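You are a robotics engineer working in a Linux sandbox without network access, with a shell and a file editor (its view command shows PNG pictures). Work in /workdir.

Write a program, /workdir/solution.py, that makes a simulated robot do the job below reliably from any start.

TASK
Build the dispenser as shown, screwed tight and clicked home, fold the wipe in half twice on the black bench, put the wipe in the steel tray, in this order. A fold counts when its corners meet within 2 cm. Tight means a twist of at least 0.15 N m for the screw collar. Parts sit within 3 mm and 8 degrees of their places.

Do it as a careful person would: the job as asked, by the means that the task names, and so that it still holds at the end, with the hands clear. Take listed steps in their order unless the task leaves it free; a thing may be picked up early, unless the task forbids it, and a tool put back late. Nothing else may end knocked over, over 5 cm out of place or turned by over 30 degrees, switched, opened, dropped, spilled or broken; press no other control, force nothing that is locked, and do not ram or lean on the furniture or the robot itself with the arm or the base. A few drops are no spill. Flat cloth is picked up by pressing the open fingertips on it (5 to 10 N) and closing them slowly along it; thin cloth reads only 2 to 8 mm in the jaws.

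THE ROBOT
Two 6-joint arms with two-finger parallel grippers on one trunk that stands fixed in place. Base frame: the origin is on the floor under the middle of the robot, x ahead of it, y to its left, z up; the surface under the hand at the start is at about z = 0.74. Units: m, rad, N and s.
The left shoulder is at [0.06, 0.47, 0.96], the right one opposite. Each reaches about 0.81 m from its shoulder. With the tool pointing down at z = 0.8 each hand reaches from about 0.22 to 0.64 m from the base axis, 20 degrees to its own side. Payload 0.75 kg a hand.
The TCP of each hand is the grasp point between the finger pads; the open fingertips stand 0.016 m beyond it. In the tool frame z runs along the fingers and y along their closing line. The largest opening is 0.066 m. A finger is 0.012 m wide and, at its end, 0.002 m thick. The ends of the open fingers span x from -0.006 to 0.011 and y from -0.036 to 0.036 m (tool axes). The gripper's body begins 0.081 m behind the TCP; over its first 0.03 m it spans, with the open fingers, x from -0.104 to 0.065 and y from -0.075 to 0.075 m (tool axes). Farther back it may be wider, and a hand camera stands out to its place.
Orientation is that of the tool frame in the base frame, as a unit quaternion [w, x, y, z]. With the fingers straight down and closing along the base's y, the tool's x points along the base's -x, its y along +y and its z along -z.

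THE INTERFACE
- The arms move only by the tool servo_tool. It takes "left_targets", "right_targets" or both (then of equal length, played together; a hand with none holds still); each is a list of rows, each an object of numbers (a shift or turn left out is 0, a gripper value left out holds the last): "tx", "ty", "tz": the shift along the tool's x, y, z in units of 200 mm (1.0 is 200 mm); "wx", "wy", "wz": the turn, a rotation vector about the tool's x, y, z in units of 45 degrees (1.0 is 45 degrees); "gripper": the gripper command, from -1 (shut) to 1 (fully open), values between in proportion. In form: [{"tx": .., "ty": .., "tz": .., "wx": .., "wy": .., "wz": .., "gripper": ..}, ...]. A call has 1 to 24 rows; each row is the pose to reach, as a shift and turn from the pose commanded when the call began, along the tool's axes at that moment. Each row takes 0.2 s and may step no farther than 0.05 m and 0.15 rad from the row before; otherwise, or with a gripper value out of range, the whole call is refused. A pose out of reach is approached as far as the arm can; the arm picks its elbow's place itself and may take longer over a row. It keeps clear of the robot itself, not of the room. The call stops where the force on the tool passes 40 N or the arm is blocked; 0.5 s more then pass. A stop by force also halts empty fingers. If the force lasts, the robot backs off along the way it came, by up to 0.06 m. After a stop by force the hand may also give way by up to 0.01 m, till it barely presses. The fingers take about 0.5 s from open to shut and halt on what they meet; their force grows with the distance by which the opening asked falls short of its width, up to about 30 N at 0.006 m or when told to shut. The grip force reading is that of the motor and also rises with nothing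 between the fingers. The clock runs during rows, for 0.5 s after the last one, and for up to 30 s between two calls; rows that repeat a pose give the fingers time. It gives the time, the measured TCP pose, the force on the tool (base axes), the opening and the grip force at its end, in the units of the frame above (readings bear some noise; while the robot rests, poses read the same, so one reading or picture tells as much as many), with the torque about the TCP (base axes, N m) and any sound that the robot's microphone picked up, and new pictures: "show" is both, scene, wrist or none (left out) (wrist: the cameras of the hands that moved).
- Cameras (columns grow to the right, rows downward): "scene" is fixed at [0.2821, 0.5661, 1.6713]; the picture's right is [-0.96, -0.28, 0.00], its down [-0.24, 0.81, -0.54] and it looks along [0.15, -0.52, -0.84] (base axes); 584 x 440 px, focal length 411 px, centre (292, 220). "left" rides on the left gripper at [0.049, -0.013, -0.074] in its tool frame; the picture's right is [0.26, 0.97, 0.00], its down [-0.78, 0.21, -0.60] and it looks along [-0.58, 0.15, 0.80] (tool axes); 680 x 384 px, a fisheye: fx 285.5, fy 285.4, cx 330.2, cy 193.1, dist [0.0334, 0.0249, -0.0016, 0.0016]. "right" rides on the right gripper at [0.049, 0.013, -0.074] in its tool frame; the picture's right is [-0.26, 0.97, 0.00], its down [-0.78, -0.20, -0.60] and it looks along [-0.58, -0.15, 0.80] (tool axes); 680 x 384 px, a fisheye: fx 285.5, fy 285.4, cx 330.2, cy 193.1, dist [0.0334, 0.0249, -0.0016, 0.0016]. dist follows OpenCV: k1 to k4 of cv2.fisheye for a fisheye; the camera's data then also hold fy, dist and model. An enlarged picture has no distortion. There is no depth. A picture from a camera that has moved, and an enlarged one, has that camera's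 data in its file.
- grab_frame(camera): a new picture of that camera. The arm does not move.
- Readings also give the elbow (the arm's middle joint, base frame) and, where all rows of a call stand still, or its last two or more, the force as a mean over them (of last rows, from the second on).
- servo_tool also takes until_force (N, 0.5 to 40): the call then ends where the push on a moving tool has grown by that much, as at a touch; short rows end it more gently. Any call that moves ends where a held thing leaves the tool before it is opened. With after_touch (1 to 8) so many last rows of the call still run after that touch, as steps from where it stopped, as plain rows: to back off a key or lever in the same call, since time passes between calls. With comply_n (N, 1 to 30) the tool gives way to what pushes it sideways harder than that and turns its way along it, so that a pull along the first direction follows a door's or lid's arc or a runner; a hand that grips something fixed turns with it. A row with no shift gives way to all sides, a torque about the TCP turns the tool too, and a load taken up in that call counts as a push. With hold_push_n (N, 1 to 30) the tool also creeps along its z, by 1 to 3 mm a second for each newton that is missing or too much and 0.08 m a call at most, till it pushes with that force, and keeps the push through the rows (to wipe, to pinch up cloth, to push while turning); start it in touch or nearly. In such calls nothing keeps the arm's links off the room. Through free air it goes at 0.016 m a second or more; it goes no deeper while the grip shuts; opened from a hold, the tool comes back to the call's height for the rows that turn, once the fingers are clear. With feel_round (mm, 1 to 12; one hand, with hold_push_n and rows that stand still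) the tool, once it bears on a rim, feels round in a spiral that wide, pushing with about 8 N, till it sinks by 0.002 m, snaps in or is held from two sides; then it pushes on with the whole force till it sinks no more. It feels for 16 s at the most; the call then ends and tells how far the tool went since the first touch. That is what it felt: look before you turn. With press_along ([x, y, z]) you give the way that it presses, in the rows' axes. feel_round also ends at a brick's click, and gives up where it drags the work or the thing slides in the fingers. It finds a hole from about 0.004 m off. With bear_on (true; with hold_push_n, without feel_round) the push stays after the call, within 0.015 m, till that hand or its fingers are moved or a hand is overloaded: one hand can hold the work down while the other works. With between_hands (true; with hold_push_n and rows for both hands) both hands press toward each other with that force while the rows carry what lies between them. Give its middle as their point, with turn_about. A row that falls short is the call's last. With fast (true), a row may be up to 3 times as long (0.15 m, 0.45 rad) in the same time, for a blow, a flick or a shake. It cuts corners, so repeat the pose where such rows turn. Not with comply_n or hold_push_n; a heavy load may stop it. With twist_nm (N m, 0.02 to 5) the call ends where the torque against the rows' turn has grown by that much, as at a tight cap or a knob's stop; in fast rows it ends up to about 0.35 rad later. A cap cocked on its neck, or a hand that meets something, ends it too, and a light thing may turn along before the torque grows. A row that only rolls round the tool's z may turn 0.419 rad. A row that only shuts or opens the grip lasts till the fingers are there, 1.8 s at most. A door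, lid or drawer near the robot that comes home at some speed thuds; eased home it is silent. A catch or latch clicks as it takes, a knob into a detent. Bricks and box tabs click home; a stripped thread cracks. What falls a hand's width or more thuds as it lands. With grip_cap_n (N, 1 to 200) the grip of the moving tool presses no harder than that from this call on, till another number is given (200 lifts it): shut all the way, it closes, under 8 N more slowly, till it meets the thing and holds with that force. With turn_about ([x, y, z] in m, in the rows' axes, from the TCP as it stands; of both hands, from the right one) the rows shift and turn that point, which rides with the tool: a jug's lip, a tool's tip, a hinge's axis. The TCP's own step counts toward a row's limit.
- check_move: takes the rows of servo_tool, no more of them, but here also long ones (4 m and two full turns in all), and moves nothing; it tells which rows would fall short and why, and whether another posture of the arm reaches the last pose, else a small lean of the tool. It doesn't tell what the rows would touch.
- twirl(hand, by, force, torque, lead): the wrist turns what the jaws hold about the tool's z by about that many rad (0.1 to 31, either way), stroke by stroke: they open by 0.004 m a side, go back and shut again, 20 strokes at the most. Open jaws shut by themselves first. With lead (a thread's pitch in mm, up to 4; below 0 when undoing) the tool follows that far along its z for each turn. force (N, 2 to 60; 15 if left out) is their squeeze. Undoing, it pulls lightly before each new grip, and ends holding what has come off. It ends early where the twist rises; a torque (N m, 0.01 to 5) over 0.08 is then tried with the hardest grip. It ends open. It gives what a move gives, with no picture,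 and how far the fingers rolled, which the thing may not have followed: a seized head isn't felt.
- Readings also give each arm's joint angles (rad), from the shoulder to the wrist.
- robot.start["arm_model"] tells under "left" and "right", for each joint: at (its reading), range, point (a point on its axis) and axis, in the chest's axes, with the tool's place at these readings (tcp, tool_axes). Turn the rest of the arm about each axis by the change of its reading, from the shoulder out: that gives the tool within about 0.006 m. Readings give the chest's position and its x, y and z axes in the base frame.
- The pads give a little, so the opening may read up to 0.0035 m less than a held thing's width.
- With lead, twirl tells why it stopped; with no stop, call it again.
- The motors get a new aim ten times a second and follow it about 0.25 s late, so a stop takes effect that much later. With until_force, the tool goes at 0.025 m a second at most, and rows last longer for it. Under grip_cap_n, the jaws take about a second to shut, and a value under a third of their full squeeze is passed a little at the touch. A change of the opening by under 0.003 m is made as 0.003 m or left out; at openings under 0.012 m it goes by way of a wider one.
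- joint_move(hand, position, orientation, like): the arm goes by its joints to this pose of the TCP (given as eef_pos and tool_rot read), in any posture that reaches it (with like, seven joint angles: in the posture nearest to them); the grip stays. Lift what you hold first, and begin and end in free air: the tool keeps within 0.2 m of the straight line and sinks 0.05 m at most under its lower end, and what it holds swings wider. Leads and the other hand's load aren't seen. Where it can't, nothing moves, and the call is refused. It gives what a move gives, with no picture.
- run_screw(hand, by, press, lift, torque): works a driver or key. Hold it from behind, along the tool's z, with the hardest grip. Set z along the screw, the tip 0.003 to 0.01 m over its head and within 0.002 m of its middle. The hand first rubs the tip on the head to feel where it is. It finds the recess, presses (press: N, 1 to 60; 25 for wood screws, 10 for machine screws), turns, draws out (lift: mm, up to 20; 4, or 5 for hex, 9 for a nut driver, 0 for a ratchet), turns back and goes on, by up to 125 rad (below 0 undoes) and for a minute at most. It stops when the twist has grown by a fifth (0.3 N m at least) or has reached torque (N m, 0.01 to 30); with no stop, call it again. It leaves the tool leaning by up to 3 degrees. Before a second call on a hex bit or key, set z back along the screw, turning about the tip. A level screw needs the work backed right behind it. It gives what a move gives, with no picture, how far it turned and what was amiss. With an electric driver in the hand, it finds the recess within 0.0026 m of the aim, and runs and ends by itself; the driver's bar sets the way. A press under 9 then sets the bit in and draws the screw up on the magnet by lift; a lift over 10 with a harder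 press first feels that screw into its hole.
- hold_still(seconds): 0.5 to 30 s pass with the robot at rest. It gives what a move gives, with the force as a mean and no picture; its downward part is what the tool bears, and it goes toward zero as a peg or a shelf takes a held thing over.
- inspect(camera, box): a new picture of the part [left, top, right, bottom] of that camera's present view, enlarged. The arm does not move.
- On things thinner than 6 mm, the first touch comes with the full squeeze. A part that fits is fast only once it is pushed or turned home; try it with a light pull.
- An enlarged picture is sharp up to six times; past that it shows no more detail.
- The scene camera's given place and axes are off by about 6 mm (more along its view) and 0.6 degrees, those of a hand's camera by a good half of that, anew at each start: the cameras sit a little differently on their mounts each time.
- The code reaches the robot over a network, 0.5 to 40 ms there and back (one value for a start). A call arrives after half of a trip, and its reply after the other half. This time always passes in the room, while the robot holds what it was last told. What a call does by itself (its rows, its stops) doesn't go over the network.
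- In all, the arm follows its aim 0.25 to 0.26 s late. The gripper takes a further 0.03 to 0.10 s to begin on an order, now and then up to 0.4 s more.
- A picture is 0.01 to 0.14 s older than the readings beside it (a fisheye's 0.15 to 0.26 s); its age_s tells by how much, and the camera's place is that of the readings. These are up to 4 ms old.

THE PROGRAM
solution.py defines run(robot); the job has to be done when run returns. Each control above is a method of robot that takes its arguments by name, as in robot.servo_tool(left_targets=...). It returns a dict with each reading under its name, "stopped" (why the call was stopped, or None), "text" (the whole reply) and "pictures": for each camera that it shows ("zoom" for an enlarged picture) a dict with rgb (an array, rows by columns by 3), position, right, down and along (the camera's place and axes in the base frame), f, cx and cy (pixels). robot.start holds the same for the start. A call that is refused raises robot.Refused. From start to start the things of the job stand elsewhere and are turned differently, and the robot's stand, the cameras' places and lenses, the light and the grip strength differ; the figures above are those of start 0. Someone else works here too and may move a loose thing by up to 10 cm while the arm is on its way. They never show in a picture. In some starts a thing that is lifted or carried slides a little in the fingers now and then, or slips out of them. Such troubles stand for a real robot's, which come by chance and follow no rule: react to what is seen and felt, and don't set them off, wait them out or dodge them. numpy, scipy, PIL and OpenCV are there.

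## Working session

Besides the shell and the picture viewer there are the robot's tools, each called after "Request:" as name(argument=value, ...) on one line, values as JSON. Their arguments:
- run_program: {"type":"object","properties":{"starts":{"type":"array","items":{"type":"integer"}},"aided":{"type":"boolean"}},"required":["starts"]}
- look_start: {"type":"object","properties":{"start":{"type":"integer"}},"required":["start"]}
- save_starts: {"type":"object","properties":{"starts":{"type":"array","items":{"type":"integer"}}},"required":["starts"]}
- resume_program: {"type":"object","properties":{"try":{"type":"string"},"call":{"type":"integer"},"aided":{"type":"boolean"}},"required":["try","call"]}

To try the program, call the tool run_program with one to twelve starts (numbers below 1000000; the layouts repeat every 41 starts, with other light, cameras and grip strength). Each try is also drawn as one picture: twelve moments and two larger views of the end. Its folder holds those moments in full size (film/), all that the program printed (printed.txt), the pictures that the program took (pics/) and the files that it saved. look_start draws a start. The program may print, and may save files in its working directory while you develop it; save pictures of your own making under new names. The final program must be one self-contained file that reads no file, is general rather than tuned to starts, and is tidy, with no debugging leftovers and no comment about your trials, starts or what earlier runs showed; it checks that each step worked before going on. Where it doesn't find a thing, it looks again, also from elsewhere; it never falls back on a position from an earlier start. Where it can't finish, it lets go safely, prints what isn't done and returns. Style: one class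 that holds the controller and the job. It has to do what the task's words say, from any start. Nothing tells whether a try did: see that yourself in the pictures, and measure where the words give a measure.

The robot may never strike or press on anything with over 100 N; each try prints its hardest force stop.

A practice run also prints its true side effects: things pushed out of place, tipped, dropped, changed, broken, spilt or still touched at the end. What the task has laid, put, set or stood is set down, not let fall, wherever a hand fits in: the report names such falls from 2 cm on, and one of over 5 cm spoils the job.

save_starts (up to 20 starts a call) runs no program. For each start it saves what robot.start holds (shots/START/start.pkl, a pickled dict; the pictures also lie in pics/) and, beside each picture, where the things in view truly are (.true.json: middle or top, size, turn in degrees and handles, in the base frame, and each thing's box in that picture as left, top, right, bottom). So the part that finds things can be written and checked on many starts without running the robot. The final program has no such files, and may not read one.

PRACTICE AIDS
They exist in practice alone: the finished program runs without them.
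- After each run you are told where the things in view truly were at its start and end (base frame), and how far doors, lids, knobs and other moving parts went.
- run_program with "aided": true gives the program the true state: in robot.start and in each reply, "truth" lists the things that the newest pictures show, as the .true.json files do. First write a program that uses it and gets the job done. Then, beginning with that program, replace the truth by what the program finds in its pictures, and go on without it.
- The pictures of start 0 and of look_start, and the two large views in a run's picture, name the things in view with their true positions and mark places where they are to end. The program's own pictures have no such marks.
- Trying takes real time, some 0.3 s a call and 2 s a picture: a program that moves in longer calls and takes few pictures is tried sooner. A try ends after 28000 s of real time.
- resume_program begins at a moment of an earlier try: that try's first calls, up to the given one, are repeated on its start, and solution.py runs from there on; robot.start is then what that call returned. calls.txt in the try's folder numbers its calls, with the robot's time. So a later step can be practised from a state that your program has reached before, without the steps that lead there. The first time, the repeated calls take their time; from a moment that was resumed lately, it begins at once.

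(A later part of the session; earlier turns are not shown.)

```bash
cd /workdir && cat src/60_build.py
```

```text
    # ------------------------------------------------------------------ close looks

    def hiders(self, arm, name, tool):
        """What may hide a thing from the hand at this pose; the parts on which it is stacked don't."""
        middle = apply(self.places[name].pose, self.places[name].form.middle)
        gaps = {other: middle - apply(place.pose, place.form.middle) for other, place in self.places.items()}
        below = [other for other, gap in gaps.items() if norm(gap[:2]) < 0.012 and gap[2] > 0 and other != 'nest']
        return self.others(name, *below) + ([(arm.held.form, tool @ arm.held.pose)] if arm.held else [])

    def sight(self, arm, name, reach=0.012):
        """Take an enlarged look at a thing; gives its pose as seen from here, or None if it isn't at its place."""
        place = self.places[name]
        view = self.look(arm, apply(place.pose, place.form.corners))
        others = self.hiders(arm, name, self.tool(arm))
        start = self.search(view, place.form, [place.pose], reach, others)
        spread = np.minimum(np.hypot(place.spread, [0, 0, 0.001, 0.003, 0.003, 0]), [0.01] * 3 + [0.1] * 3)
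        fit = self.fit([view], place.form, place.pose, spread, start, others=others)
        self.trace('sight ' + name, view, place.form, fit, place.pose, others)  # dev
        if fit.support < 0.45:
            return None
        seen = inverse(view.pose) @ fit.pose
        if norm(offset(place.pose, fit.pose, place.form.middle)[:3]) > 0.004:
            place = self.renew_place(name, fit.pose)
        self.note_sighting(view, place, fit.pose, 0.1 * fit.firmness, 0.1 * fit.pull)
        self.recalibrate([view], (6, 3))
        return view.pose @ seen

    def renew_place(self, name, T=None):
        """A thing has been stirred or moved, so that earlier sightings no longer tell where it is."""
        place = self.places[name]
        T = place.pose if T is None else T
        return self.set_place(name, shifted(T, Z * (place.guess - T)[2, 3]), place.form, place.spread)

    def viewpoint(self, arm, name, poses):
        """The tool pose from which most of a thing is seen from near by, past the fingers and what they hold."""
        place, cloud = self.places[name], self.obstacles()

        def merit(T):
            views = [self.imagine(arm, shifted(T, 0.004 * heading(side))) for side in (0, 2.1, 4.2)]
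            others = self.hiders(arm, name, T)
            count = min(len(self.edges(view, place.form, place.pose, others, count=40).points) for view in views)
            return (np.log(count + 1) - 3 * norm(apply(place.pose, place.form.middle) - T[:3, 3])
                    - 200 * max(0, 0.010 - self.clearance(arm, T, arm.width, cloud, arm.held))
                    - 10 * max(0, self.strain(arm, T) - 0.9))

        return max(poses, key=merit)

    def visit(self, arm, name, rotation):
        """Go and look at a thing, with the tool's axes as given."""
        place = self.places[name]
        top = apply(place.pose, place.form.middle)
        top[2] = apply(place.pose, place.form.corners)[:, 2].max()
        spots = [(x, y, z) for z in (0.045, 0.08, 0.12) for y in (-0.004, -0.035) for x in (0.002, 0.022)]
        if arm.width < OPENING - 0.004:
            self.jaws(arm, OPENING)
        self.travel(arm, self.viewpoint(arm, name, [pose(top - rotation @ spot, rotation) for spot in spots]))
        return self.sight(arm, name)

    def check_held(self, arm):
        """Measure how the part sits in the fingers."""
        held = arm.held
        view = self.look(arm, apply(self.tool(arm) @ held.pose, held.form.corners))
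        tool = self.tool(arm, view.q)
        guess = tool @ held.pose
        pivots = [turned(guess, tool[:3, 1] * angle, apply(tool, PAD)) for angle in (0, -0.08, 0.08, -0.16, 0.16)]
        start = self.search(view, held.form, pivots, 0.008)
        fit = self.fit([view], held.form, guess, (0.004, 0.002, 0.004, 0.03, 0.15, 0.05), start, tool[:3, :3])
        self.trace('held ' + held.name, view, held.form, fit, guess)  # dev
        if fit.support > 0.45:
            held.pose = inverse(tool) @ fit.pose

    # ------------------------------------------------------------------ things gone astray

    def lose(self, name, reason, last=None):
        """Give up a thing's place and with it the present attempt."""
        place = self.places.pop(name, None)
        self.missing[name] = place.pose[:3, 3] if last is None else last
        raise Mishap(f'the {name} {reason}')

    def check_grip(self, arm, reply):
        """End the attempt if the held part has left the fingers."""
        if arm.held and (arm.width < arm.held.span - 0.004 or 'left the tool' in str(reply['stopped'])):
            name, last = arm.held.name, self.tool(arm)[:3, 3]
            self.probe(name, 'slipped')  # dev
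            self.let_go(arm, arm.held.opening)
            self.lose(name, 'slipped out of the fingers', last)

    def find(self, name):
        """Look for a thing round the spot where it was last, then over all that side of the bench."""
        arm, views = self.left, []
        if name in self.missing:
            way = (self.missing[name] - arm.shoulder)[:2]
            spot = arm.shoulder[:2] + unit(way) * np.clip(norm(way) - 0.02, 0.3, 0.54)
            lean = np.clip((norm(way) - 0.42) * 2.2, 0.1, 0.6)
            views = self.tour(arm, [(*spot + 0.05 * side * heading(azimuth(way) + np.pi / 2)[:2], 0.9,
                                     azimuth(way) + 0.8 * side, lean, azimuth(way)) for side in (-1, 0, 1)])
            if self.locate(name, views, (self.missing[name], 0.14)):
                return
        if not self.locate(name, views + self.tour(arm, STATIONS['left']), PARTS_AREA):
            raise Mishap(f'the {name} is nowhere to be seen')

    def persist(self, step, *arguments, attempts=6):
        """Try a step till it works."""
        for attempt in range(1, attempts + 1):
            try:
                return step(*arguments)
            except Mishap as mishap:
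                self.note('MISHAP', mishap)  # dev
                if attempt == attempts:
                    raise Unfinished(mishap) from None
                print(f'Trying again: {mishap}.')

    # ------------------------------------------------------------------ handling parts

    def rise(self, arm, height):
        self.move(arm, shifted(self.tool(arm), Z * height), speed=0.015, free=False)

    def lower(self, arm, goal, heights):
        """Sink through these heights over a pose; gives the height reached, or that at which the hand is held up."""
        for height in heights:
            self.move(arm, shifted(goal, Z * height), speed=0.006, free=False, steady=True)
            reached = offset(goal, self.tool(arm), PAD)[2]
            self.note('lower', height, offset(goal, self.tool(arm), PAD)[:3], arm.force[2])  # dev
            if reached > height + 0.005:
                break
        return reached

    def pick(self, arm, name, plan):
        """Take a part off the bench by the planned grasp."""
        source, point = self.places[name].pose, plan.point
        self.note('plan', name, plan.cost, plan.pitch, self.joints(arm, plan.start), self.joints(arm, plan.end))  # dev
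        seen = self.visit(arm, name, plan.start[:3, :3])
        if seen is None:
            self.lose(name, 'has been moved')
        shift = offset(source, seen, point)[:3]
        if norm(shift) > 0.007:
            raise Mishap(f'the {name} has been moved')
        goal = self.off_bench(shifted(turned(plan.start, swing(source[:3, 2], seen[:3, 2]), apply(source, point)), shift),
                              plan.opening)
        self.travel(arm, shifted(goal, Z * 0.028), plan.opening)
        if self.lower(arm, goal, (0.012, 0)) < 0.005:
            self.settle(arm, goal, PAD, 0.0018)
            self.jaws(arm, 0, grip_cap_n=200)
        self.note('gripped', arm.width, offset(goal, self.tool(arm), PAD))  # dev
        if abs(arm.width - plan.span) > 0.0035:
            self.let_go(arm, plan.opening)
            self.lose(name, 'was not between the fingers')
        arm.held = Record(name=name, form=self.places.pop(name).form, pose=inverse(self.tool(arm)) @ seen,
                          span=plan.span, opening=plan.opening)
        arm.held.pose[1, 3] -= apply(arm.held.pose, point)[1]
        self.rise(arm, 0.03)

    def let_go(self, arm, opening):
        """Stop pushing, open the jaws and draw the hand clear."""
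        arm.held = None
        self.ease(arm)
        self.jaws(arm, opening)
        self.rise(arm, 0.035)

    def delivery(self, arm, targets, rise):
        """The best of the tool poses that bring the held part to one of the target poses, or None."""
        cloud, opening = self.obstacles(), arm.held.opening
        poses = [target @ inverse(arm.held.pose) for target in targets]
        costs = [self.effort(arm, T, opening, cloud, rise) + 0.04 * np.abs(self.joints(arm, T) - arm.q)[3:].sum()
                 for T in poses]
        return poses[np.argmin(costs)] if min(costs) < np.inf else None

    def free_spots(self, arm, name):
        """The two roomiest spots, within easy reach, on the part of the bench where the parts stood."""
        grid = np.mgrid[0.25:0.7:0.02, -0.1:0.7:0.02].reshape(2, -1).T
        grid = grid[(np.c_[grid, np.ones(len(grid))] @ self.ground.T).max(1) < -0.01]
        corners = np.array([self.places[f'corner {i}'].pose[:3, 3] for i in range(4)])
        cloud = np.vstack([self.obstacles(name), resample(corners, 0.02)[0]])
        room = np.minimum(cKDTree(cloud[:, :2]).query(grid)[0], 0.12)
        merit = room - 0.25 * np.abs(norm(grid - arm.shoulder[:2]) - 0.42)
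        first = grid[merit.argmax()]
        second = grid[(merit - (norm(grid - first) < 0.08)).argmax()]
        return [np.r_[first, BENCH], np.r_[second, BENCH]]

    def resting_poses(self, name, spot, yaws):
        rolls = (0, np.pi) if name == 'pump' else (0,)
        return [pose(spot, turn(Z * yaw)) @ FORMS[name].rest @ pose(rotation=turn(Z * roll)) for yaw in yaws for roll in rolls]

    def set_down(self, arm, goal):
        """Put the held part on the bench with the tool at about this pose."""
        held = arm.held
        self.travel(arm, shifted(goal, Z * 0.03))
        self.check_held(arm)
        goal = shifted(goal, Z * (BENCH - apply(goal @ held.pose, held.form.corners)[:, 2].min()))
        self.lower(arm, self.off_bench(goal, arm.width), (0.01, -0.001))
        part = self.tool(arm) @ held.pose
        self.let_go(arm, held.opening)
        yaw = azimuth(part[:, 2 if held.name == 'pump' else 0])
        self.set_place(held.name, self.resting_poses(held.name, [*part[:2, 3], BENCH], [yaw])[0])

    def shift_part(self, arm, name, limit):
        """Move a part to where it is easier to take, if the grasp then costs less than the limit; tells whether it has."""
        yaws = np.arange(12) * np.pi / 6
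        stops = [self.resting_poses(name, spot, group) for spot in self.free_spots(arm, name)
                 for group in (yaws[:, None] if name == 'pump' else [yaws])]
        onward = [(plan.cost, targets) for targets in stops if (plan := self.plan_fitting(arm, name, targets[0]))]
        limit = min([limit] + [cost + 0.6 for cost, _ in onward])
        targets = [target for cost, group in onward if cost < limit for target in group]
        plans = [self.plan_transfer(arm, name, grip, self.places[name].pose, targets, 0.04, 0) for grip in GRIPS[name]]
        plan = min(filter(None, plans), key=lambda plan: plan.cost + 20 * norm(plan.point), default=None)
        if plan:
            self.pick(arm, name, plan)
            self.set_down(arm, plan.end)
        return plan is not None

    # ------------------------------------------------------------------ the dispenser

    def level(self, name):
        """Height of a part's origin when it has been put in its place."""
        if name == 'nest':
            return BENCH
        step = STEPS['pump' if name == 'stem' else name]
        return self.level(step.onto) + step.seat

    def seats(self, name):
        """The poses in which a part may end."""
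        nest = self.places['nest'].pose
        turns = azimuth(nest[:, 0]) + np.linspace(0, 2 * np.pi, 4 if name == 'bottle' else 24, endpoint=False)
        return [pose([*nest[:2, 3], self.level(name)], turn(Z * angle)) for angle in turns]

    def plan_fitting(self, arm, name, source=None):
        source = self.places[name].pose if source is None else source
        return self.plan_transfer(arm, name, GRIPS[name][0], source, self.seats(name), STEPS[name].clear + 0.016, 1.5)

    def awkward_parts(self, arm):
        """The parts that will be hard or impossible to get at when their turn has come, each with its cost."""
        present, costs = dict(self.places), {}
        for name in STEPS:
            plan = self.plan_fitting(arm, name)
            costs[name] = plan.cost if plan else np.inf
            self.set_place(name, self.seats(name)[0])
        self.places = present
        return {name: cost for name, cost in costs.items() if cost > AWKWARD}

    def lay_out(self):
        """Make sure of all the parts, and fetch forward those that the dispenser would stand in the way of."""
        for name in ('nest', *STEPS):
            if name not in self.places:
                self.find(name)
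        for _ in STEPS:
            if not any(self.shift_part(self.left, name, cost - 2) for name, cost in self.awkward_parts(self.left).items()):
                break

    def tool_for(self, arm, rotation, origin, yaw=None):
        """The tool pose, with axes near these, that holds the part upright at this place."""
        part = rotation @ arm.held.pose[:3, :3]
        part = turn(swing(part[:, 2], Z)) @ part
        if yaw is not None:
            part = turn(Z * wrap(yaw - azimuth(part[:, 0]), np.pi / 2)) @ part
        return pose(origin, part) @ inverse(arm.held.pose)

    def line_up(self, arm, rotation):
        """Look at the work and at the held part from close by; gives the tool pose that seats the part."""
        name = arm.held.name
        step, place = STEPS[name], self.places[STEPS[name].onto]
        yaw = azimuth(place.pose[:, 0]) if name == 'bottle' else None
        above = self.tool_for(arm, rotation, place.pose[:3, 3] + Z * (step.seat + step.clear + 0.016), yaw)
        asides = [Z * 0] + [far * heading(side) for far in (0.018, 0.032, 0.05) for side in np.arange(8) * np.pi / 4]
        self.travel(arm, self.viewpoint(arm, step.onto, [shifted(above, aside) for aside in asides]))
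        base = self.sight(arm, step.onto, 0.008)
        base = place.pose if base is None else base
        self.check_held(arm)
        top = apply(base, Z * place.form.corners[:, 2].max())
        return self.tool_for(arm, rotation, np.r_[top[:2], base[2, 3] + step.seat], yaw)

    def insert(self, arm, rotation):
        """Bring the held part down onto its seat, lifting it and lining it up anew if it catches."""
        name = arm.held.name
        step = STEPS[name]
        for attempt in range(6):
            goal = shifted(self.line_up(arm, rotation), heading(attempt * np.pi / 2) * 0.0012 * (attempt > 1))
            above, ready = shifted(goal, Z * (step.clear + 0.014)), shifted(goal, Z * (step.rim + 0.004))
            nose = apply(arm.held.pose, Z * arm.held.form.corners[:, 2].min())
            self.travel(arm, above)
            self.move(arm, ready, speed=0.008, relax=True)
            self.settle(arm, ready, nose, step.play / 3)
            self.probe(name, 'over')  # dev
            inside = max(step.rim - 0.008, -0.002)
            self.nudge(arm, nose, offset(self.tool(arm), shifted(goal, Z * inside), nose)[:3])
            reached = offset(goal, self.tool(arm), nose)[2]
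            self.note('nudged', inside, offset(goal, self.tool(arm), nose), arm.force[2])  # dev
            if reached < inside + 0.0055:
                reached = self.lower(arm, goal, np.arange(-0.002, inside - 0.005, 0.015)[::-1].tolist() or [-0.002])
            self.probe(name, 'down')  # dev
            if reached < 0.0045:
                return goal
            self.move(arm, above, speed=0.008, free=False)
            self.stir()
        raise Mishap(f'the {name} would not go on')

    def stir(self):
        """The bottle is loose in the nest: after a touch, all that is built may stand a little differently."""
        for name in self.built:
            self.renew_place('stem' if name == 'pump' else name)

    def push_home(self, arm, name, goal):
        """Press a push fit till it snaps: first in the grip, then with the fingertips on its middle."""
        held, rotation = arm.held, goal[:3, :3]
        for force in (10, 17):
            if not self.sounds:
                self.press(arm, held.pose[:3, 3], force)
                self.note('press', force, offset(goal, self.tool(arm), PAD), arm.force)  # dev
                self.probe(name, 'pressed')  # dev
        top = apply(self.tool(arm) @ held.pose, Z * STEPS[name].floor)
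        self.let_go(arm, held.opening)
        if not self.sounds:
            self.jaws(arm, 0)
            touch = pose(top - rotation @ TIP, rotation)
            self.move(arm, shifted(touch, Z * 0.012), speed=0.01, relax=True)
            self.settle(arm, shifted(touch, Z * 0.012), TIP, 0.001)
            self.lower(arm, touch, (0.003, -0.003))
            for force in (18, 25, 31):
                if not self.sounds:
                    self.press(arm, TIP, force)
                    self.note('press top', force, offset(touch, self.tool(arm), TIP), arm.force)  # dev
                    self.probe(name, 'pressed')  # dev
            self.ease(arm)
            self.rise(arm, 0.03)

    def fit_part(self, name):
        """Put the next part in its place and see that it is there."""
        arm, step = self.left, STEPS[name]
        for needed in (step.onto, name):
            if needed not in self.places:
                self.find(needed)
        for last_chance in (False, True):
            plan = self.plan_fitting(arm, name)
            if last_chance or (plan and plan.cost < AWKWARD) or not self.shift_part(arm, name, plan.cost - 2 if plan else np.inf):
                break
        if not plan:
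            self.lose(name, "can't be reached where it is")
        self.pick(arm, name, plan)
        self.sounds = ''
        goal = self.insert(arm, plan.end[:3, :3])
        part = self.tool(arm) @ arm.held.pose
        if step.floor:
            self.push_home(arm, name, goal)
        else:
            self.let_go(arm, plan.opening)
        self.stir()
        height = self.level(name)
        self.set_place(name, pose([*part[:2, 3], height], turn(Z * azimuth(part[:, 0]))), spread=(1, 1, 0.003, 0.004, 0.004, 1))
        seen = self.visit(arm, name, self.easy_rotation(arm, part[:3, 3]))
        self.probe(name, 'done')  # dev
        if name == 'pump':
            self.set_place('stem', pose([*self.places.pop('pump').pose[:2, 3], height]), spread=(1, 1, 0.0003, 0.01, 0.01, 1))
        self.built.append(name)

    def easy_rotation(self, arm, point):
        """Tool axes that suit the arm over a point, with the wrist rolled about as it is now."""
        way = (point - arm.shoulder)[:2]
        return downward(azimuth(way) - np.clip(arm.q[5], -2.3, 2.3), np.clip((norm(way) - 0.42) * 2.4, -0.3, 0.6), azimuth(way))

    def plan_stroke(self, arm):
        """The longest stroke round the collar that the arm has room for: its first tool axes and its angle."""
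        centre, cloud = self.places['collar'].pose[:3, 3] + Z * 0.0055, self.obstacles('collar', 'bottle')
        first, best = azimuth(centre - arm.shoulder) + 2.7, (0.0, None)
        for pitch in (0, 0.2, 0.35, 0.5, 0.65):
            rotations = [turn(Z * (first - 0.1 * i)) @ downward(0, pitch) for i in range(55)]
            poses = [pose(centre - R @ HUB, R) for R in rotations]
            usable = [max(self.strain(arm, T), self.strain(arm, shifted(T, Z * 0.03)) - 0.2) < 0.75
                      and self.clearance(arm, T, OPENING, cloud) > 0.004 for T in poses]
            for run, in ndimage.find_objects(ndimage.label(usable)[0]):
                angle = 0.1 * (run.stop - run.start - 1)
                if angle > 1.15 * best[0]:
                    best = (angle, rotations[run.start])
        if best[0] < 0.3:
            raise Unfinished('the arm has no room to turn the collar')
        return best

    def stroke(self, arm, angle, rotation):
        """Turn the collar on with a light grip and, where it stops, tighten it; tells whether it is tight."""
        seen = self.visit(arm, 'collar', rotation)
        centre = (self.places['collar'].pose if seen is None else seen)[:3, 3] + Z * 0.0055
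        goal = pose(centre - rotation @ HUB, rotation)
        self.travel(arm, shifted(goal, Z * 0.025))
        self.move(arm, goal, 0.056, speed=0.01, relax=True)
        self.settle(arm, goal, HUB, 0.001)
        self.jaws(arm, 0, grip_cap_n=12)
        if abs(arm.width - GRIPS['collar'][0][1]) > 0.004:
            self.let_go(arm, 0.056)
            raise Mishap('the collar was not between the fingers')
        start, load = self.tool(arm), self.loading(arm, HUB, force=3)
        angles = np.linspace(0, angle, int(angle / 0.1) + 2)[1:]
        path = [self.joints(arm, shifted(turned(goal, -Z * a, centre), -Z * LEAD * a)) + load for a in angles]
        reply = self.drive([(arm, path, None)], free=False, steady=rotation[2, 2] < -0.999, twist_nm=0.18)
        done = wrap(-turn_vector(self.tool(arm)[:3, :3] @ start[:3, :3].T)[2] - 2.8) + 2.8
        self.note('turn', angle, rotation[2, 2], done, offset(goal, self.tool(arm), HUB)[:3], arm.force, arm.torque[2])  # dev
        self.probe('collar', 'turn')  # dev
        tight = False
        if reply['stopped']:
            self.jaws(arm, 0, grip_cap_n=200)
            for _ in range(10):
                if not tight:
                    self.press(arm, HUB, 3, twist=0.55)
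                    self.note('tighten', offset(goal, self.tool(arm), HUB), arm.force, arm.torque[2])  # dev
                    tight = arm.torque[2] > 0.42
            self.probe('collar', 'tight')  # dev
        self.let_go(arm, 0.056)
        place = self.places['collar']
        place.guess[2, 3] = max(place.guess[2, 3] - LEAD * done, self.level('pump') + COLLAR_HOME)
        self.stir()
        return tight

    def screw_collar(self):
        """Screw the collar down stroke by stroke, and see that it is tight only once it is right down."""
        arm = self.left
        angle, rotation = self.plan_stroke(arm)
        if not any(self.stroke(arm, angle, rotation) for _ in range(int(16 / angle) + 2)):
            raise Mishap('the collar does not get tight')
        seen = self.visit(arm, 'collar', self.easy_rotation(arm, self.places['collar'].pose[:3, 3]))
        self.probe('collar', 'screwed')  # dev
        if seen is None or seen[2, 3] > self.level('pump') + COLLAR_HOME + 0.0035:
            raise Mishap('the collar has jammed before it was down')

    def build_dispenser(self):
        self.persist(self.lay_out)
        for name in STEPS:
            self.persist(self.fit_part, name)
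            if name == 'collar':
                self.persist(self.screw_collar, attempts=3)
            self.save(name)  # dev

    def note(self, *words): pass  # dev
    def trace(self, *words): pass  # dev
    def probe(self, *words): pass  # dev
```

```bash
cd /workdir && cat dev/util.py dev/asm1.py dev/cloth1.py tools/build.py tools/ed.py tools/off.py tools/lg.sh tools/mont.py; ls runs tmp
```

```text
import pickle,time,traceback
np.set_printoptions(precision=4,suppress=True,linewidth=200)
NAMES=dict(bottle='dispenser bottle',pump='dispenser pump',sleeve='travel lock sleeve',collar='screw collar',dish='pump dish',cover='dust cover',wipe='wipe',tray='steel tray',stand='pump stand')
KNOWN=('clock','left_','right_','chest','stops so far','left joints allow','right joints allow')
class Dev(DispenserJob):
    n=0;calls=0;clock=0;snaps=True
    def __init__(self,robot):
        DispenserJob.__init__(self,robot);self.scene0={k:v for k,v in robot.start['pictures']['scene'].items() if k!='rgb'}
    def call(self,control,**a):
        r=DispenserJob.call(self,control,**a);self.clock=r['clock'];self.calls+=1
        x=[l for l in r['text'].split('\n') if l and not l.startswith(KNOWN)]
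        if x:self.note('  !!',control,' | '.join(x))
        return r
    def look(self,*a,**k):
        self.calls+=1;return DispenserJob.look(self,*a,**k)
    def note(self,*w):
        def f(x):
            if isinstance(x,np.ndarray) and x.dtype.kind=='f':return str(np.round(x*1000,1) if abs(x).max()<0.3 else np.round(x,3))
            if isinstance(x,float):return '%.4f'%x
            if isinstance(x,(tuple,list)):return '('+' '.join(map(f,x))+')'
            return str(x)
        open('log.txt','a').write('%d %.0fs '%(self.calls,self.clock)+' '.join(map(f,w))+'\n')
    def trace(self,tag,view,form,fit,guess,others=()):
        self.note(tag,'sup %.2f n %d'%(fit.support,fit.count),offset(guess,fit.pose,form.middle),'at',apply(fit.pose,form.middle),'#%d'%self.n)
        im=view.rgb[...,::-1].clip(0,255).astype(np.uint8).copy();e=self.edges(view,form,fit.pose,others)
        for p in self.project(view,apply(fit.pose,e.points)):cv2.circle(im,tuple(np.round(p*16).astype(int).tolist()),22,(255,0,255),-1,cv2.LINE_AA,4)
        cv2.imwrite('t%02d_%s.jpg'%(self.n,tag.replace(' ','_')),im)
        pickle.dump(dict(view={**vars(view),'arm':view.arm.name,'smooth':None,'rgb':cv2.imencode('.jpg',view.rgb.clip(0,255).astype(np.uint8),[1,96])[1]},errors=view.arm.errors.copy(),guess=guess,fit=vars(fit),others=[([k for k in FORMS if FORMS[k] is f][0],T) for f,T in others]),open('t%02d.pkl'%self.n,'wb'));self.n+=1
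    def snap(self,tag,c,size):
        sc=self.scene0;C=self.given_pose(sc);self.calls+=1
        d=apply(inverse(C),c);u=np.clip(sc['cx']+sc['f']*d[0]/d[2],20,564);v=np.clip(sc['cy']+sc['f']*d[1]/d[2],20,420);h=size/d[2]*sc['f']
        r=self.robot.inspect(camera='scene',box=[float(x) for x in(max(0,u-h*1.33),max(0,v-h),min(584,u+h*1.33),min(440,v+h))])
        cv2.imwrite('t%02d_%s.jpg'%(self.n,tag),r['pictures']['zoom']['rgb'][...,::-1]);self.n+=1
        return {k:t for t in r.get('truth',[]) for k in NAMES if NAMES[k]==t['name']}
    def probe(self,name,tag):
        if tag=='slipped':
            T=self.snap(name+'_'+tag,self.tool(self.left)[:3,3],0.15);self.note('TRUTH slipped',self.tool(self.left)[:3,3],T.get(name));return
        if name in('bottle','pump') and tag!='done':return
        T=self.snap(name+'_'+tag,self.places['nest'].pose[:3,3]+Z*0.085,0.075)
        if 'bottle' in T:
            b=np.array(T['bottle']['centre']);self.note('TRUTH',name,tag,'bottle',b,T['bottle']['tilt'],T['bottle']['yaw'],*[(k,np.array(T[k]['centre'])-b,T[k]['tilt'],T[k]['yaw']) for k in STEPS if k in T and k in('pump',name) and k!='bottle' and norm((T[k]['centre']-b)[:2])<0.03],'#%d'%(self.n-1))
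    def save(self,tag):
        keep={k:v for k,v in vars(self).items() if k!='robot'}
        class P(pickle.Pickler):
            def persistent_id(s,o):
                if isinstance(o,Record):
                    for k in FORMS:
                        if FORMS[k] is o:return k
        P(open('state_%s.pkl'%tag,'wb')).dump(keep);self.note('SAVED',tag)
    @classmethod
    def load(cls,robot,data):
        import io
        class U(pickle.Unpickler):
            def persistent_load(s,k):return FORMS[k]
        j=cls.__new__(cls);vars(j).update(U(io.BytesIO(data)).load());j.robot=robot;return j
def run(robot):
    j=Dev(robot)
    try:
        j.survey();j.note('errors',j.left.errors,j.right.errors);j.save('survey')
        j.build_dispenser();j.park(j.left)
    except Exception:j.note(traceback.format_exc());print(traceback.format_exc()[-200:])
np.set_printoptions(precision=4,suppress=True,linewidth=200)
def run(robot):
    j=DispenserJob(robot);L,R=j.arms;n=[0]
    sc=robot.start['pictures']['scene'];C=j.given_pose(sc)
    def snap(tag,c=(0.46,-0.08,0.78),size=0.25):
        d=apply(inverse(C),c);u=sc['cx']+sc['f']*d[0]/d[2];v=sc['cy']+sc['f']*d[1]/d[2];h=size/d[2]*sc['f']
        r=robot.inspect(camera='scene',box=[float(x) for x in(max(0,u-h),max(0,v-h),min(584,u+h),min(440,v+h))])
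        cv2.imwrite('s%02d_%s.png'%(n[0],tag),r['pictures']['zoom']['rgb'][...,::-1]);n[0]+=1
        w=[t for t in r.get('truth',[]) if t['name']=='wipe'];print(tag,w and {k:w[0][k] for k in w[0] if k not in('name','corners')});return w and w[0]
    j.drive([(L,j.line(L,pose([0.45,0.25,0.93],downward(0)),rows=8),None),(R,j.line(R,pose([0.45,-0.25,0.93],downward(0)),rows=8),None)])
    rng=np.random.default_rng(0)
    for i in range(8):
        g=pose([0.45,0.25,0.93]+rng.normal(0,0.012,3),downward(0));o=[]
        for k in range(5):
            m=j.settle(L,g,tries=1,tolerance=0.0003);o.append(np.round(m*1000,1))
            if norm(m[:2])<0.0003 and abs(m[2])<0.0015:break
        print(*o,'|',np.round(L.sag*1000),np.round(L.play*1000))
    w=[t for t in robot.start['truth'] if t['name']=='wipe'][0];nl,nr,fr,fl=np.array(w['own_corners'])
    def at(arm,p,yaw,lean):
        Rm=downward(yaw,lean,azimuth(p-arm.shoulder));return pose(p-Rm[:,2]*FINGERTIP,Rm)
    def pinch(arm,T):
        j.move(arm,shifted(T,Z*0.05),opening=0.05);j.move(arm,shifted(T,Z*0.012))
        r=j.move(arm,shifted(T,-Z*0.02),speed=0.004,until_force=5,free=False);print('touch',r['stopped'],r['text'][-200:],apply(j.tool(arm),Z*FINGERTIP),arm.force)
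        pa=(j.tool(arm)[:3,:3].T@-Z).tolist()
        rows=[{'gripper':j.grip_value(o)} for o in np.r_[0.05,0.05,0.05,0.05,np.linspace(0.05,0,11)[1:],0,0]]
        try:r=j.call('servo_tool',**{arm.name+'_targets':rows},hold_push_n=7,press_along=pa)
        except robot.Refused as e:
            print(e);r=j.call('servo_tool',**{arm.name+'_targets':rows},hold_push_n=7)
        j.forget_command(arm)
        print('pinch',r['stopped'],r['text'][-200:],apply(j.tool(arm),Z*FINGERTIP),arm.force,arm.width)
        j.move(arm,shifted(T,Z*0.015));print(arm.width,apply(j.tool(arm),Z*FINGERTIP))
    ex=unit(fl-nl);ey=unit(nl-nr)
    a={'left':fl-ex*0.025-ey*0.025,'right':fr-ex*0.025+ey*0.025};b={'left':nl+ex*0.025-ey*0.025,'right':nr+ex*0.025+ey*0.025}
    T0={}
    for arm in j.arms:
        p=a[arm.name];T0[arm.name]=at(arm,p,azimuth(p-arm.shoulder),0.45 if arm is L else 0.25);print(j.strain(arm,T0[arm.name]));pinch(arm,T0[arm.name])
    snap('pinched')
    for s0,s1 in((0.03,0.3),(0.3,0.6),(0.6,0.97)):
        j.drive([(arm,np.array([j.joints(arm,shifted(T0[arm.name],(b[arm.name]-a[arm.name])*(1-np.cos(np.pi*s))/2+Z*0.115*np.sin(np.pi*s))) for s in np.linspace(s0,s1,12)]),None) for arm in j.arms]);snap('arc')
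    for arm in j.arms:j.jaws(arm,0.03)
    snap('open')
    j.drive([(arm,j.line(arm,shifted(j.tool(arm),Z*0.08),rows=6),None) for arm in j.arms])
    j.drive([(L,j.line(L,pose([0.4,0.55,0.93],downward(0)),rows=16),None),(R,j.line(R,pose([0.4,-0.35,0.93],downward(0)),rows=16),None)])
    w=snap('fold1',(0.4,-0.03,0.74),0.18)
    p=nl+ex*0.075-ey*0.025;q=nr+ex*0.075+ey*0.025
    j.move(R,shifted(at(R,p,np.pi/2,0.45),Z*0.1));T=at(R,p,azimuth(p-R.shoulder),0.45);pinch(R,T);snap('pinch2')
    for s0,s1 in((0.03,0.3),(0.3,0.6),(0.6,0.97)):
        j.drive([(R,np.array([j.joints(R,shifted(T,(q-p)*(1-np.cos(np.pi*s))/2+Z*0.115*np.sin(np.pi*s))) for s in np.linspace(s0,s1,12)]),None)]);snap('arc',(0.4,-0.03,0.78),0.18)
    j.jaws(R,0.03);j.move(R,shifted(j.tool(R),Z*0.08));j.move(R,pose([0.4,-0.35,0.93],downward(0)));w=snap('fold2',(0.38,-0.1,0.74),0.12)
    p=nr+ex*0.075+ey*0.03;T=at(R,p,np.pi/2,0.0);j.move(R,shifted(T,Z*0.1));pinch(R,T);j.move(R,shifted(T,Z*0.17),speed=0.015);snap('lift',(0.38,-0.15,0.8),0.15)
    j.move(R,pose([0.46,-0.27,0.92],T[:3,:3]),speed=0.015);j.move(R,pose([0.46,-0.28,0.87],T[:3,:3]),speed=0.015);snap('over',(0.45,-0.3,0.8),0.15)
    j.move(R,pose([0.46,-0.385,0.775],T[:3,:3]),speed=0.01);snap('down',(0.45,-0.3,0.8),0.15)
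    j.jaws(R,0.04);j.move(R,shifted(j.tool(R),Z*0.1));j.move(R,pose([0.3,-0.55,0.93],downward(0)));snap('end',(0.46,-0.33,0.75),0.14)
import sys,glob
s=''.join(open(f).read() for f in sorted(glob.glob('/workdir/src/*.py')))
open('/workdir/tools/core.py','w').write(s)
for d in sys.argv[1:]: s+='\n\n'+open(f'/workdir/dev/{d}.py').read()
open('/workdir/solution.py','w').write(s)
compile(s,'solution.py','exec')
def sub(f,a,b):
    f='/workdir/'+f;s=open(f).read();assert s.count(a)==1,(f,a,s.count(a));open(f,'w').write(s.replace(a,b))
def method(f,name,text):
    """replace a whole method (or delete it if text is empty)"""
    import re
    f='/workdir/'+f;s=open(f).read()
    m=re.search(r'(    @staticmethod\n)?    def %s\(.*?(?=\n    def |\n    @|\n    # -----|\Z)'%name,s,re.S);assert m,name
    t=text.strip('\n')
    open(f,'w').write(s[:m.start()]+t+'\n'+s[m.end():] if t else s[:m.start()-1]+s[m.end():])
import sys,pickle,json,time; sys.path.insert(0,'/workdir/tools')
import core
from core import *
np.set_printoptions(precision=4,suppress=True,linewidth=200)
def job(path):
    st=pickle.load(open(path,'rb'));return DispenserJob(Record(start=st))
def draw(j,view,items,scale=1,im=None,others=()):
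    if im is None: im=cv2.resize(view.rgb[...,::-1].clip(0,255).astype(np.uint8),None,fx=scale,fy=scale,interpolation=cv2.INTER_AREA if scale<1 else cv2.INTER_CUBIC).copy()
    for form,T in items:
        e=j.edges(view,form,T,others)
        if not len(e.points):continue
        px,n=j.edge_pixels(view,e,T)
        for p,o in zip(px,e.outline): cv2.circle(im,tuple(np.round(((p+.5)*scale-.5)*16).astype(int).tolist()),14,(0,255,255) if o else (255,0,255),-1,cv2.LINE_AA,4)
    return im
def grid(ims,cols,out):
    ims=list(ims);h=max(i.shape[0] for i in ims);w=max(i.shape[1] for i in ims)
    ims=[np.pad(i,((0,h-i.shape[0]),(0,w-i.shape[1]),(0,0))) for i in ims]
    while len(ims)%cols:ims.append(ims[0]*0)
    cv2.imwrite(out,np.vstack([np.hstack(ims[i:i+cols]) for i in range(0,len(ims),cols)]))
STARTS=[1,2,5,6,8,10,11,12,13,14,16,19]
NAMES=dict(bottle='dispenser bottle',pump='dispenser pump',sleeve='travel lock sleeve',collar='screw collar',dish='pump dish',cover='dust cover',wipe='wipe',tray='steel tray',stand='pump stand',leaflet='dispenser leaflet')
def survey(s,run='010'):
    d=f'/workdir/runs/{run}_start{s}/';j=job(d+'start.pkl');log=pickle.load(open(d+'log.pkl','rb'));T={}
    for l in [j.robot.start]+log:T.update({t['name']:t for t in l['truth']})
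    return j,[j.make_view(getattr(j,l['arm']),l['pic']) for l in log],dict({k:T.get(v) for k,v in NAMES.items()},nest=None)
def tview(path):
    """path of a tNN_*.jpg -> job, view, record"""
    import os,glob,io
    d=os.path.dirname(path);j=state(sorted(glob.glob(d+'/state_*.pkl'))[0]);t=pickle.load(open(d+'/'+os.path.basename(path).split('_')[0]+'.pkl','rb'))
    v=Record(**t['view']);del v.smooth;v.arm=getattr(j,v.arm);v.arm.errors=t['errors'];v.rgb=cv2.imdecode(v.rgb,1).astype(np.float32);t['others']=[(FORMS[k],T) for k,T in t['others']];return j,v,t
def state(path):
    class U(pickle.Unpickler):
        def persistent_load(s,k):return FORMS[k]
    j=DispenserJob.__new__(DispenserJob);vars(j).update(U(open(path,'rb')).load());j.note=j.trace=j.probe=lambda *a:None;return j
#!/bin/bash
# lg.sh run from to
sed -n "/$2/,/${3:-XXXX}/p" /workdir/runs/$1/log.txt | grep -v "^ \|SAVED" | sed 's/\.0000//g; s/; the commanded pose is now the measured one//' | cut -c1-${W:-190}
import sys
from PIL import Image, ImageDraw
def mont(files, out, cols=2, scale=1.0, label=True):
    ims=[Image.open(f).convert('RGB') for f in files]
    ims=[i.resize((int(i.width*scale),int(i.height*scale)),Image.LANCZOS) for i in ims]
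    w=max(i.width for i in ims); h=max(i.height for i in ims)
    rows=(len(ims)+cols-1)//cols
    M=Image.new('RGB',(w*cols,h*rows))
    d=ImageDraw.Draw(M)
    for k,i in enumerate(ims):
        M.paste(i,((k%cols)*w,(k//cols)*h))
        if label: d.text(((k%cols)*w+3,(k//cols)*h+3),files[k][-34:],fill=(255,255,0))
    M.save(out)
if __name__=='__main__':
    mont(sys.argv[4:],sys.argv[1],int(sys.argv[2]),float(sys.argv[3]))
runs:
001_start0
003_start0
004_start0
004_start41
004_start82
005_start0
006_start11
006_start15
006_start8
007_start8
008_start0
009_start0
010_start1
010_start10
010_start11
010_start12
010_start13
010_start14
010_start16
010_start19
010_start2
010_start5
010_start6
010_start8
011_start10
011_start11
011_start12
011_start19
012_start43
012_start47
012_start51
012_start53
013_start1
013_start11
013_start13
013_start14
013_start16
013_start19
013_start43
013_start47
013_start5
013_start51
013_start53
013_start8

tmp:
a.png
an1.py
an2.py
an3.py
an4.py
an5.py
an6.py
an7.py
an8.py
b.png
c1.py
f1.py
f2.py
g1.py
o1.txt
o2.txt
p1.py
p2.py
poses.pkl
s1.py
s2.py
st1.py
st2.py
world1.pkl
world10.pkl
world11.pkl
world12.pkl
world13.pkl
world14.pkl
world16.pkl
world19.pkl
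world2.pkl
world5.pkl
world6.pkl
world8.pkl
```

```bash
cd /workdir && W=170 tools/lg.sh 013_start19 "plan bottle" | head -70
```

```text
48 74s plan bottle 0.2950 0 [-0.39   0.208  2.149 -0.031  0.792  0.014] [-0.441  0.689  1.296 -0.031  1.164 -0.609]
51 107s sight bottle sup 0.79 n 278 [-0.2  0.2 -0.3 -0.6  0.  -0.2] at [0.363 0.341 0.783] #0
53 111s lower 0.0120 [ 0.3  0.5 12.4] 3.4000
54 112s lower 0 [ 0.8 -0.3  0.4] 4.5000
54 112s settle [-0.8  0.3 -0.4]
55 113s gripped 0.0281 [ 1.  -0.4  0.   0.5 -0.1  2. ]
59 119s sight nest sup 0.64 n 225 [ 0.6 -0.4 -1.5  0.6  0.8 -2.5] at [0.518 0.246 0.754] #1
60 119s held bottle sup 0.87 n 248 [ 0.6  1.1  0.1  2.4 -4.6 -7.9] at [0.516 0.265 0.819] #2
62 122s settle [-0.1 -1.4  0.7]
63 123s settle [-0.5  0.   0.9]
64 125s nudged 0.0095 [ 2.  -0.6 20.4 -3.4 -1.2  0.4] 8
68 129s sight nest sup 0.74 n 225 [-0.2  0.9 -0.3 -0.9  0.6 -1.2] at [0.518 0.247 0.755] #3
69 129s held bottle sup 0.33 n 258 [  4.4   2.5   2.7  23.  -93.    6.3] at [0.522 0.267 0.818] #4
71 133s settle [ 0.1 -1.5 -0.8]
72 134s settle [-0.1 -0.  -1. ]
73 136s nudged 0.0095 [ 1.9 -0.2 18.8  0.4  1.   2.2] 10
77 140s sight nest sup 0.59 n 233 [ 0.1 -0.3 -1.   0.5  0.2  1.8] at [0.518 0.246 0.754] #5
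78 140s held bottle sup 0.35 n 256 [  4.2   3.3   2.7  28.8 -85.2   1. ] at [0.524 0.268 0.82 ] #6
80 144s settle [-0.9 -0.  -0. ]
81 146s nudged 0.0095 [ 3.5  1.5 18.7 -3.6 -1.7 12.2] 5.7000
85 150s sight nest sup 0.62 n 230 [-0.1 -0.1  0.2  0.7 -0.1  1.2] at [0.518 0.246 0.755] #7
86 150s held bottle sup 0.39 n 280 [  3.7   3.4   4.3  25.1 -98.  -14.2] at [0.523 0.267 0.823] #8
88 153s settle [ 0.3  0.3 -0.3]
89 155s nudged 0.0095 [  4.5  -1.   21.4  -2.8 -11.7   2. ] 4.5000
93 159s sight nest sup 0.52 n 231 [ 0.6 -0.3 -1.   0.2  0.6 -0.6] at [0.519 0.246 0.754] #9
94 159s held bottle sup 0.40 n 253 [  3.3   0.3   0.4   9.7 -90.6 -26.6] at [0.52  0.265 0.822] #10
96 162s settle [ 0.  -0.8 -0.3]
97 164s nudged 0.0095 [ 4.9  2.6 18.8 -0.9 -9.6  3.6] 6.6000
101 169s sight nest sup 0.56 n 230 [-0.1  0.9  0.2 -0.6 -0.1 -3.4] at [0.518 0.247 0.755] #11
102 169s held bottle sup 0.46 n 254 [  3.1   0.4  -0.4   9.5 -83.7 -24.2] at [0.522 0.265 0.818] #12
104 172s settle [ 1.4 -1.3  1. ]
105 173s settle [-0.6 -0.4  1.1]
106 175s nudged 0.0095 [ 2.5  1.  16.6  0.2  4.3  6.3] 1.8000
107 176s MISHAP the bottle would not go on
134 214s locate bottle 1.3750 [0.556 0.248 0.74 ]
134 214s plan bottle 0.2912 0 [-0.409  0.82   1.066 -0.031  1.265 -0.248] [-0.443  0.694  1.29  -0.031  1.167 -0.266]
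137 219s sight bottle sup 0.32 n 211 [ 2.9  3.8 -0.   0.1  0.  -7.3] at [0.558 0.252 0.783] #13
137 219s MISHAP the bottle has been moved
146 231s locate bottle 1.5858 [0.554 0.248 0.74 ]
146 231s plan bottle 0.2754 0 [-0.408  0.811  1.083 -0.031  1.257 -0.769] [-0.44   0.691  1.296 -0.031  1.164 -0.792]
149 235s sight bottle sup 0.20 n 184 [ 3.8 -0.  -0.  -0.   0.  -1.1] at [0.558 0.248 0.783] #14
149 235s MISHAP the bottle has been moved
158 248s locate bottle 1.5026 [0.556 0.249 0.74 ]
158 248s plan bottle 0.2855 0 [-0.406  0.816  1.073 -0.031  1.261 -0.769] [-0.44   0.69   1.296 -0.031  1.164 -0.793]
161 252s sight bottle sup 0.13 n 174 [ 5.3 -0.9  0.1 -0.   0.2 -1.8] at [0.561 0.248 0.783] #15
161 252s MISHAP the bottle has been moved
170 266s locate bottle 1.6233 [0.554 0.248 0.74 ]
170 266s plan bottle 0.2739 0 [-0.408  0.81   1.084 -0.031  1.256 -0.769] [-0.44   0.691  1.296 -0.031  1.164 -0.78 ]
173 270s sight bottle sup 0.17 n 174 [  4.1  -0.3  -0.   -0.   -0.  -13.1] at [0.558 0.248 0.783] #16
173 270s MISHAP the bottle has been moved
182 283s locate bottle 1.4012 [0.555 0.249 0.74 ]
182 283s plan bottle 0.2784 0 [-0.405  0.811  1.083 -0.031  1.257 -0.769] [-0.439  0.69   1.298 -0.031  1.163 -0.868]
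185 288s sight bottle sup 0.65 n 228 [ 3.8 -1.4  0.  -0.6  0.  69. ] at [0.558 0.248 0.783] #17
187 292s lower 0.0120 [ 0.8 -0.5 12.3] 3.2000
188 293s lower 0 [ 2.4 -1.   3.3] 4.9000
188 293s settle [-2.4  1.  -3.3]
189 294s settle [-1.8  0.9 -3.3]
190 296s settle [-1.2  0.7 -3.5]
191 297s settle [-0.5  0.8 -3.9]
192 298s settle [-1.6  1.4 -3.1]
194 301s gripped 0 [ 2.3 -1.1  4.2 -4.1  3.   2.3]
197 304s MISHAP the bottle was not between the fingers
197 304s Traceback (most recent call last):
<run_path>.Unfinished: the bottle was not between the fingers
```

View /workdir/runs/013_start19/film.png

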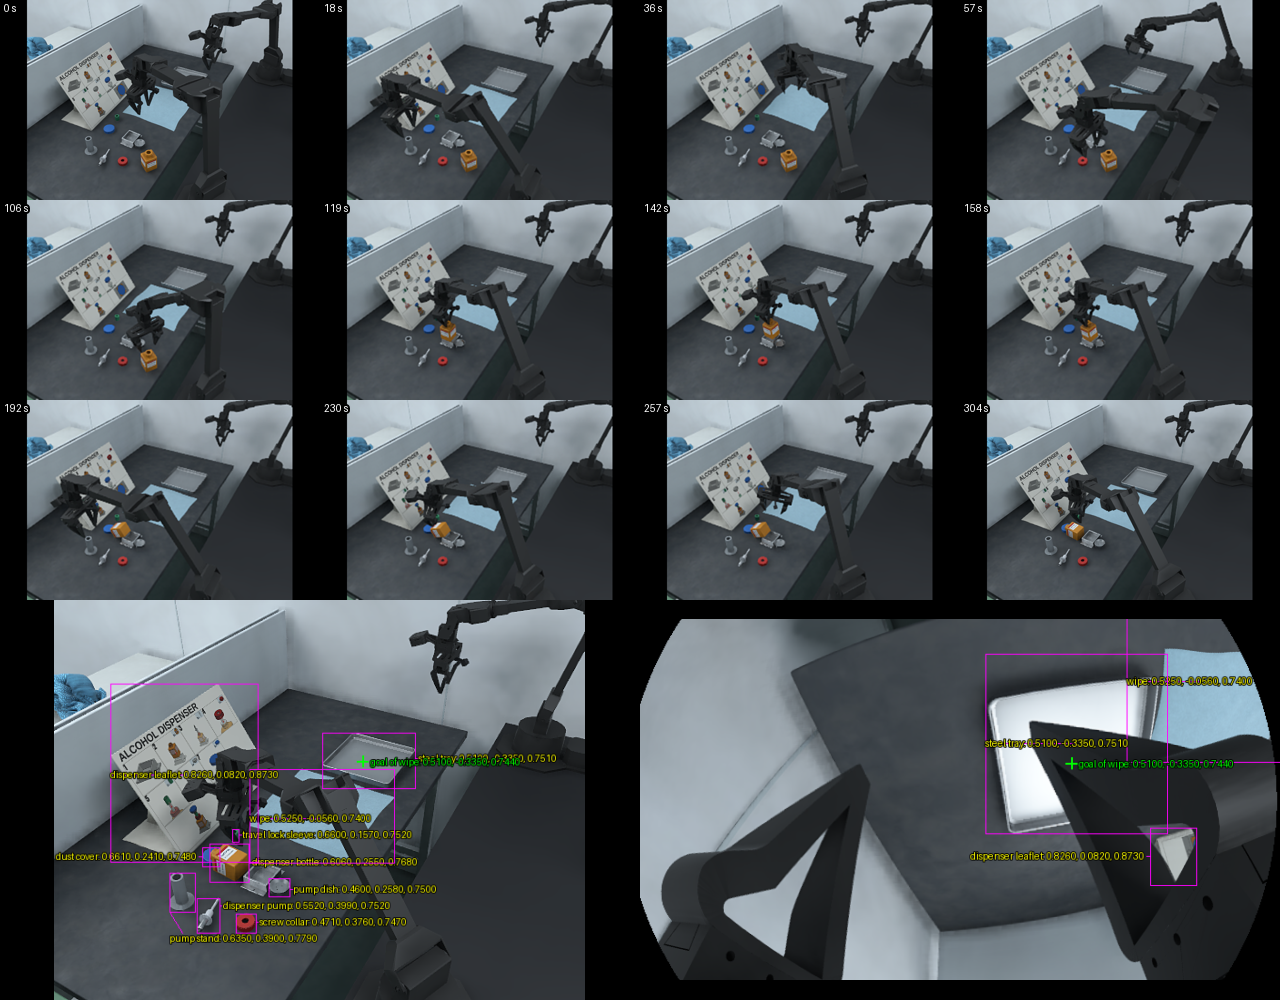

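```bash
cd /workdir && python tools/mont.py tmp/a.png 3 0.75 runs/013_start19/t0[0-4]_*.jpg runs/013_start19/t12_*.jpg && python - <<'E'
from PIL import Image
print(Image.open('/workdir/tmp/a.png').size)
E
```

```text
(1530, 1020)
```

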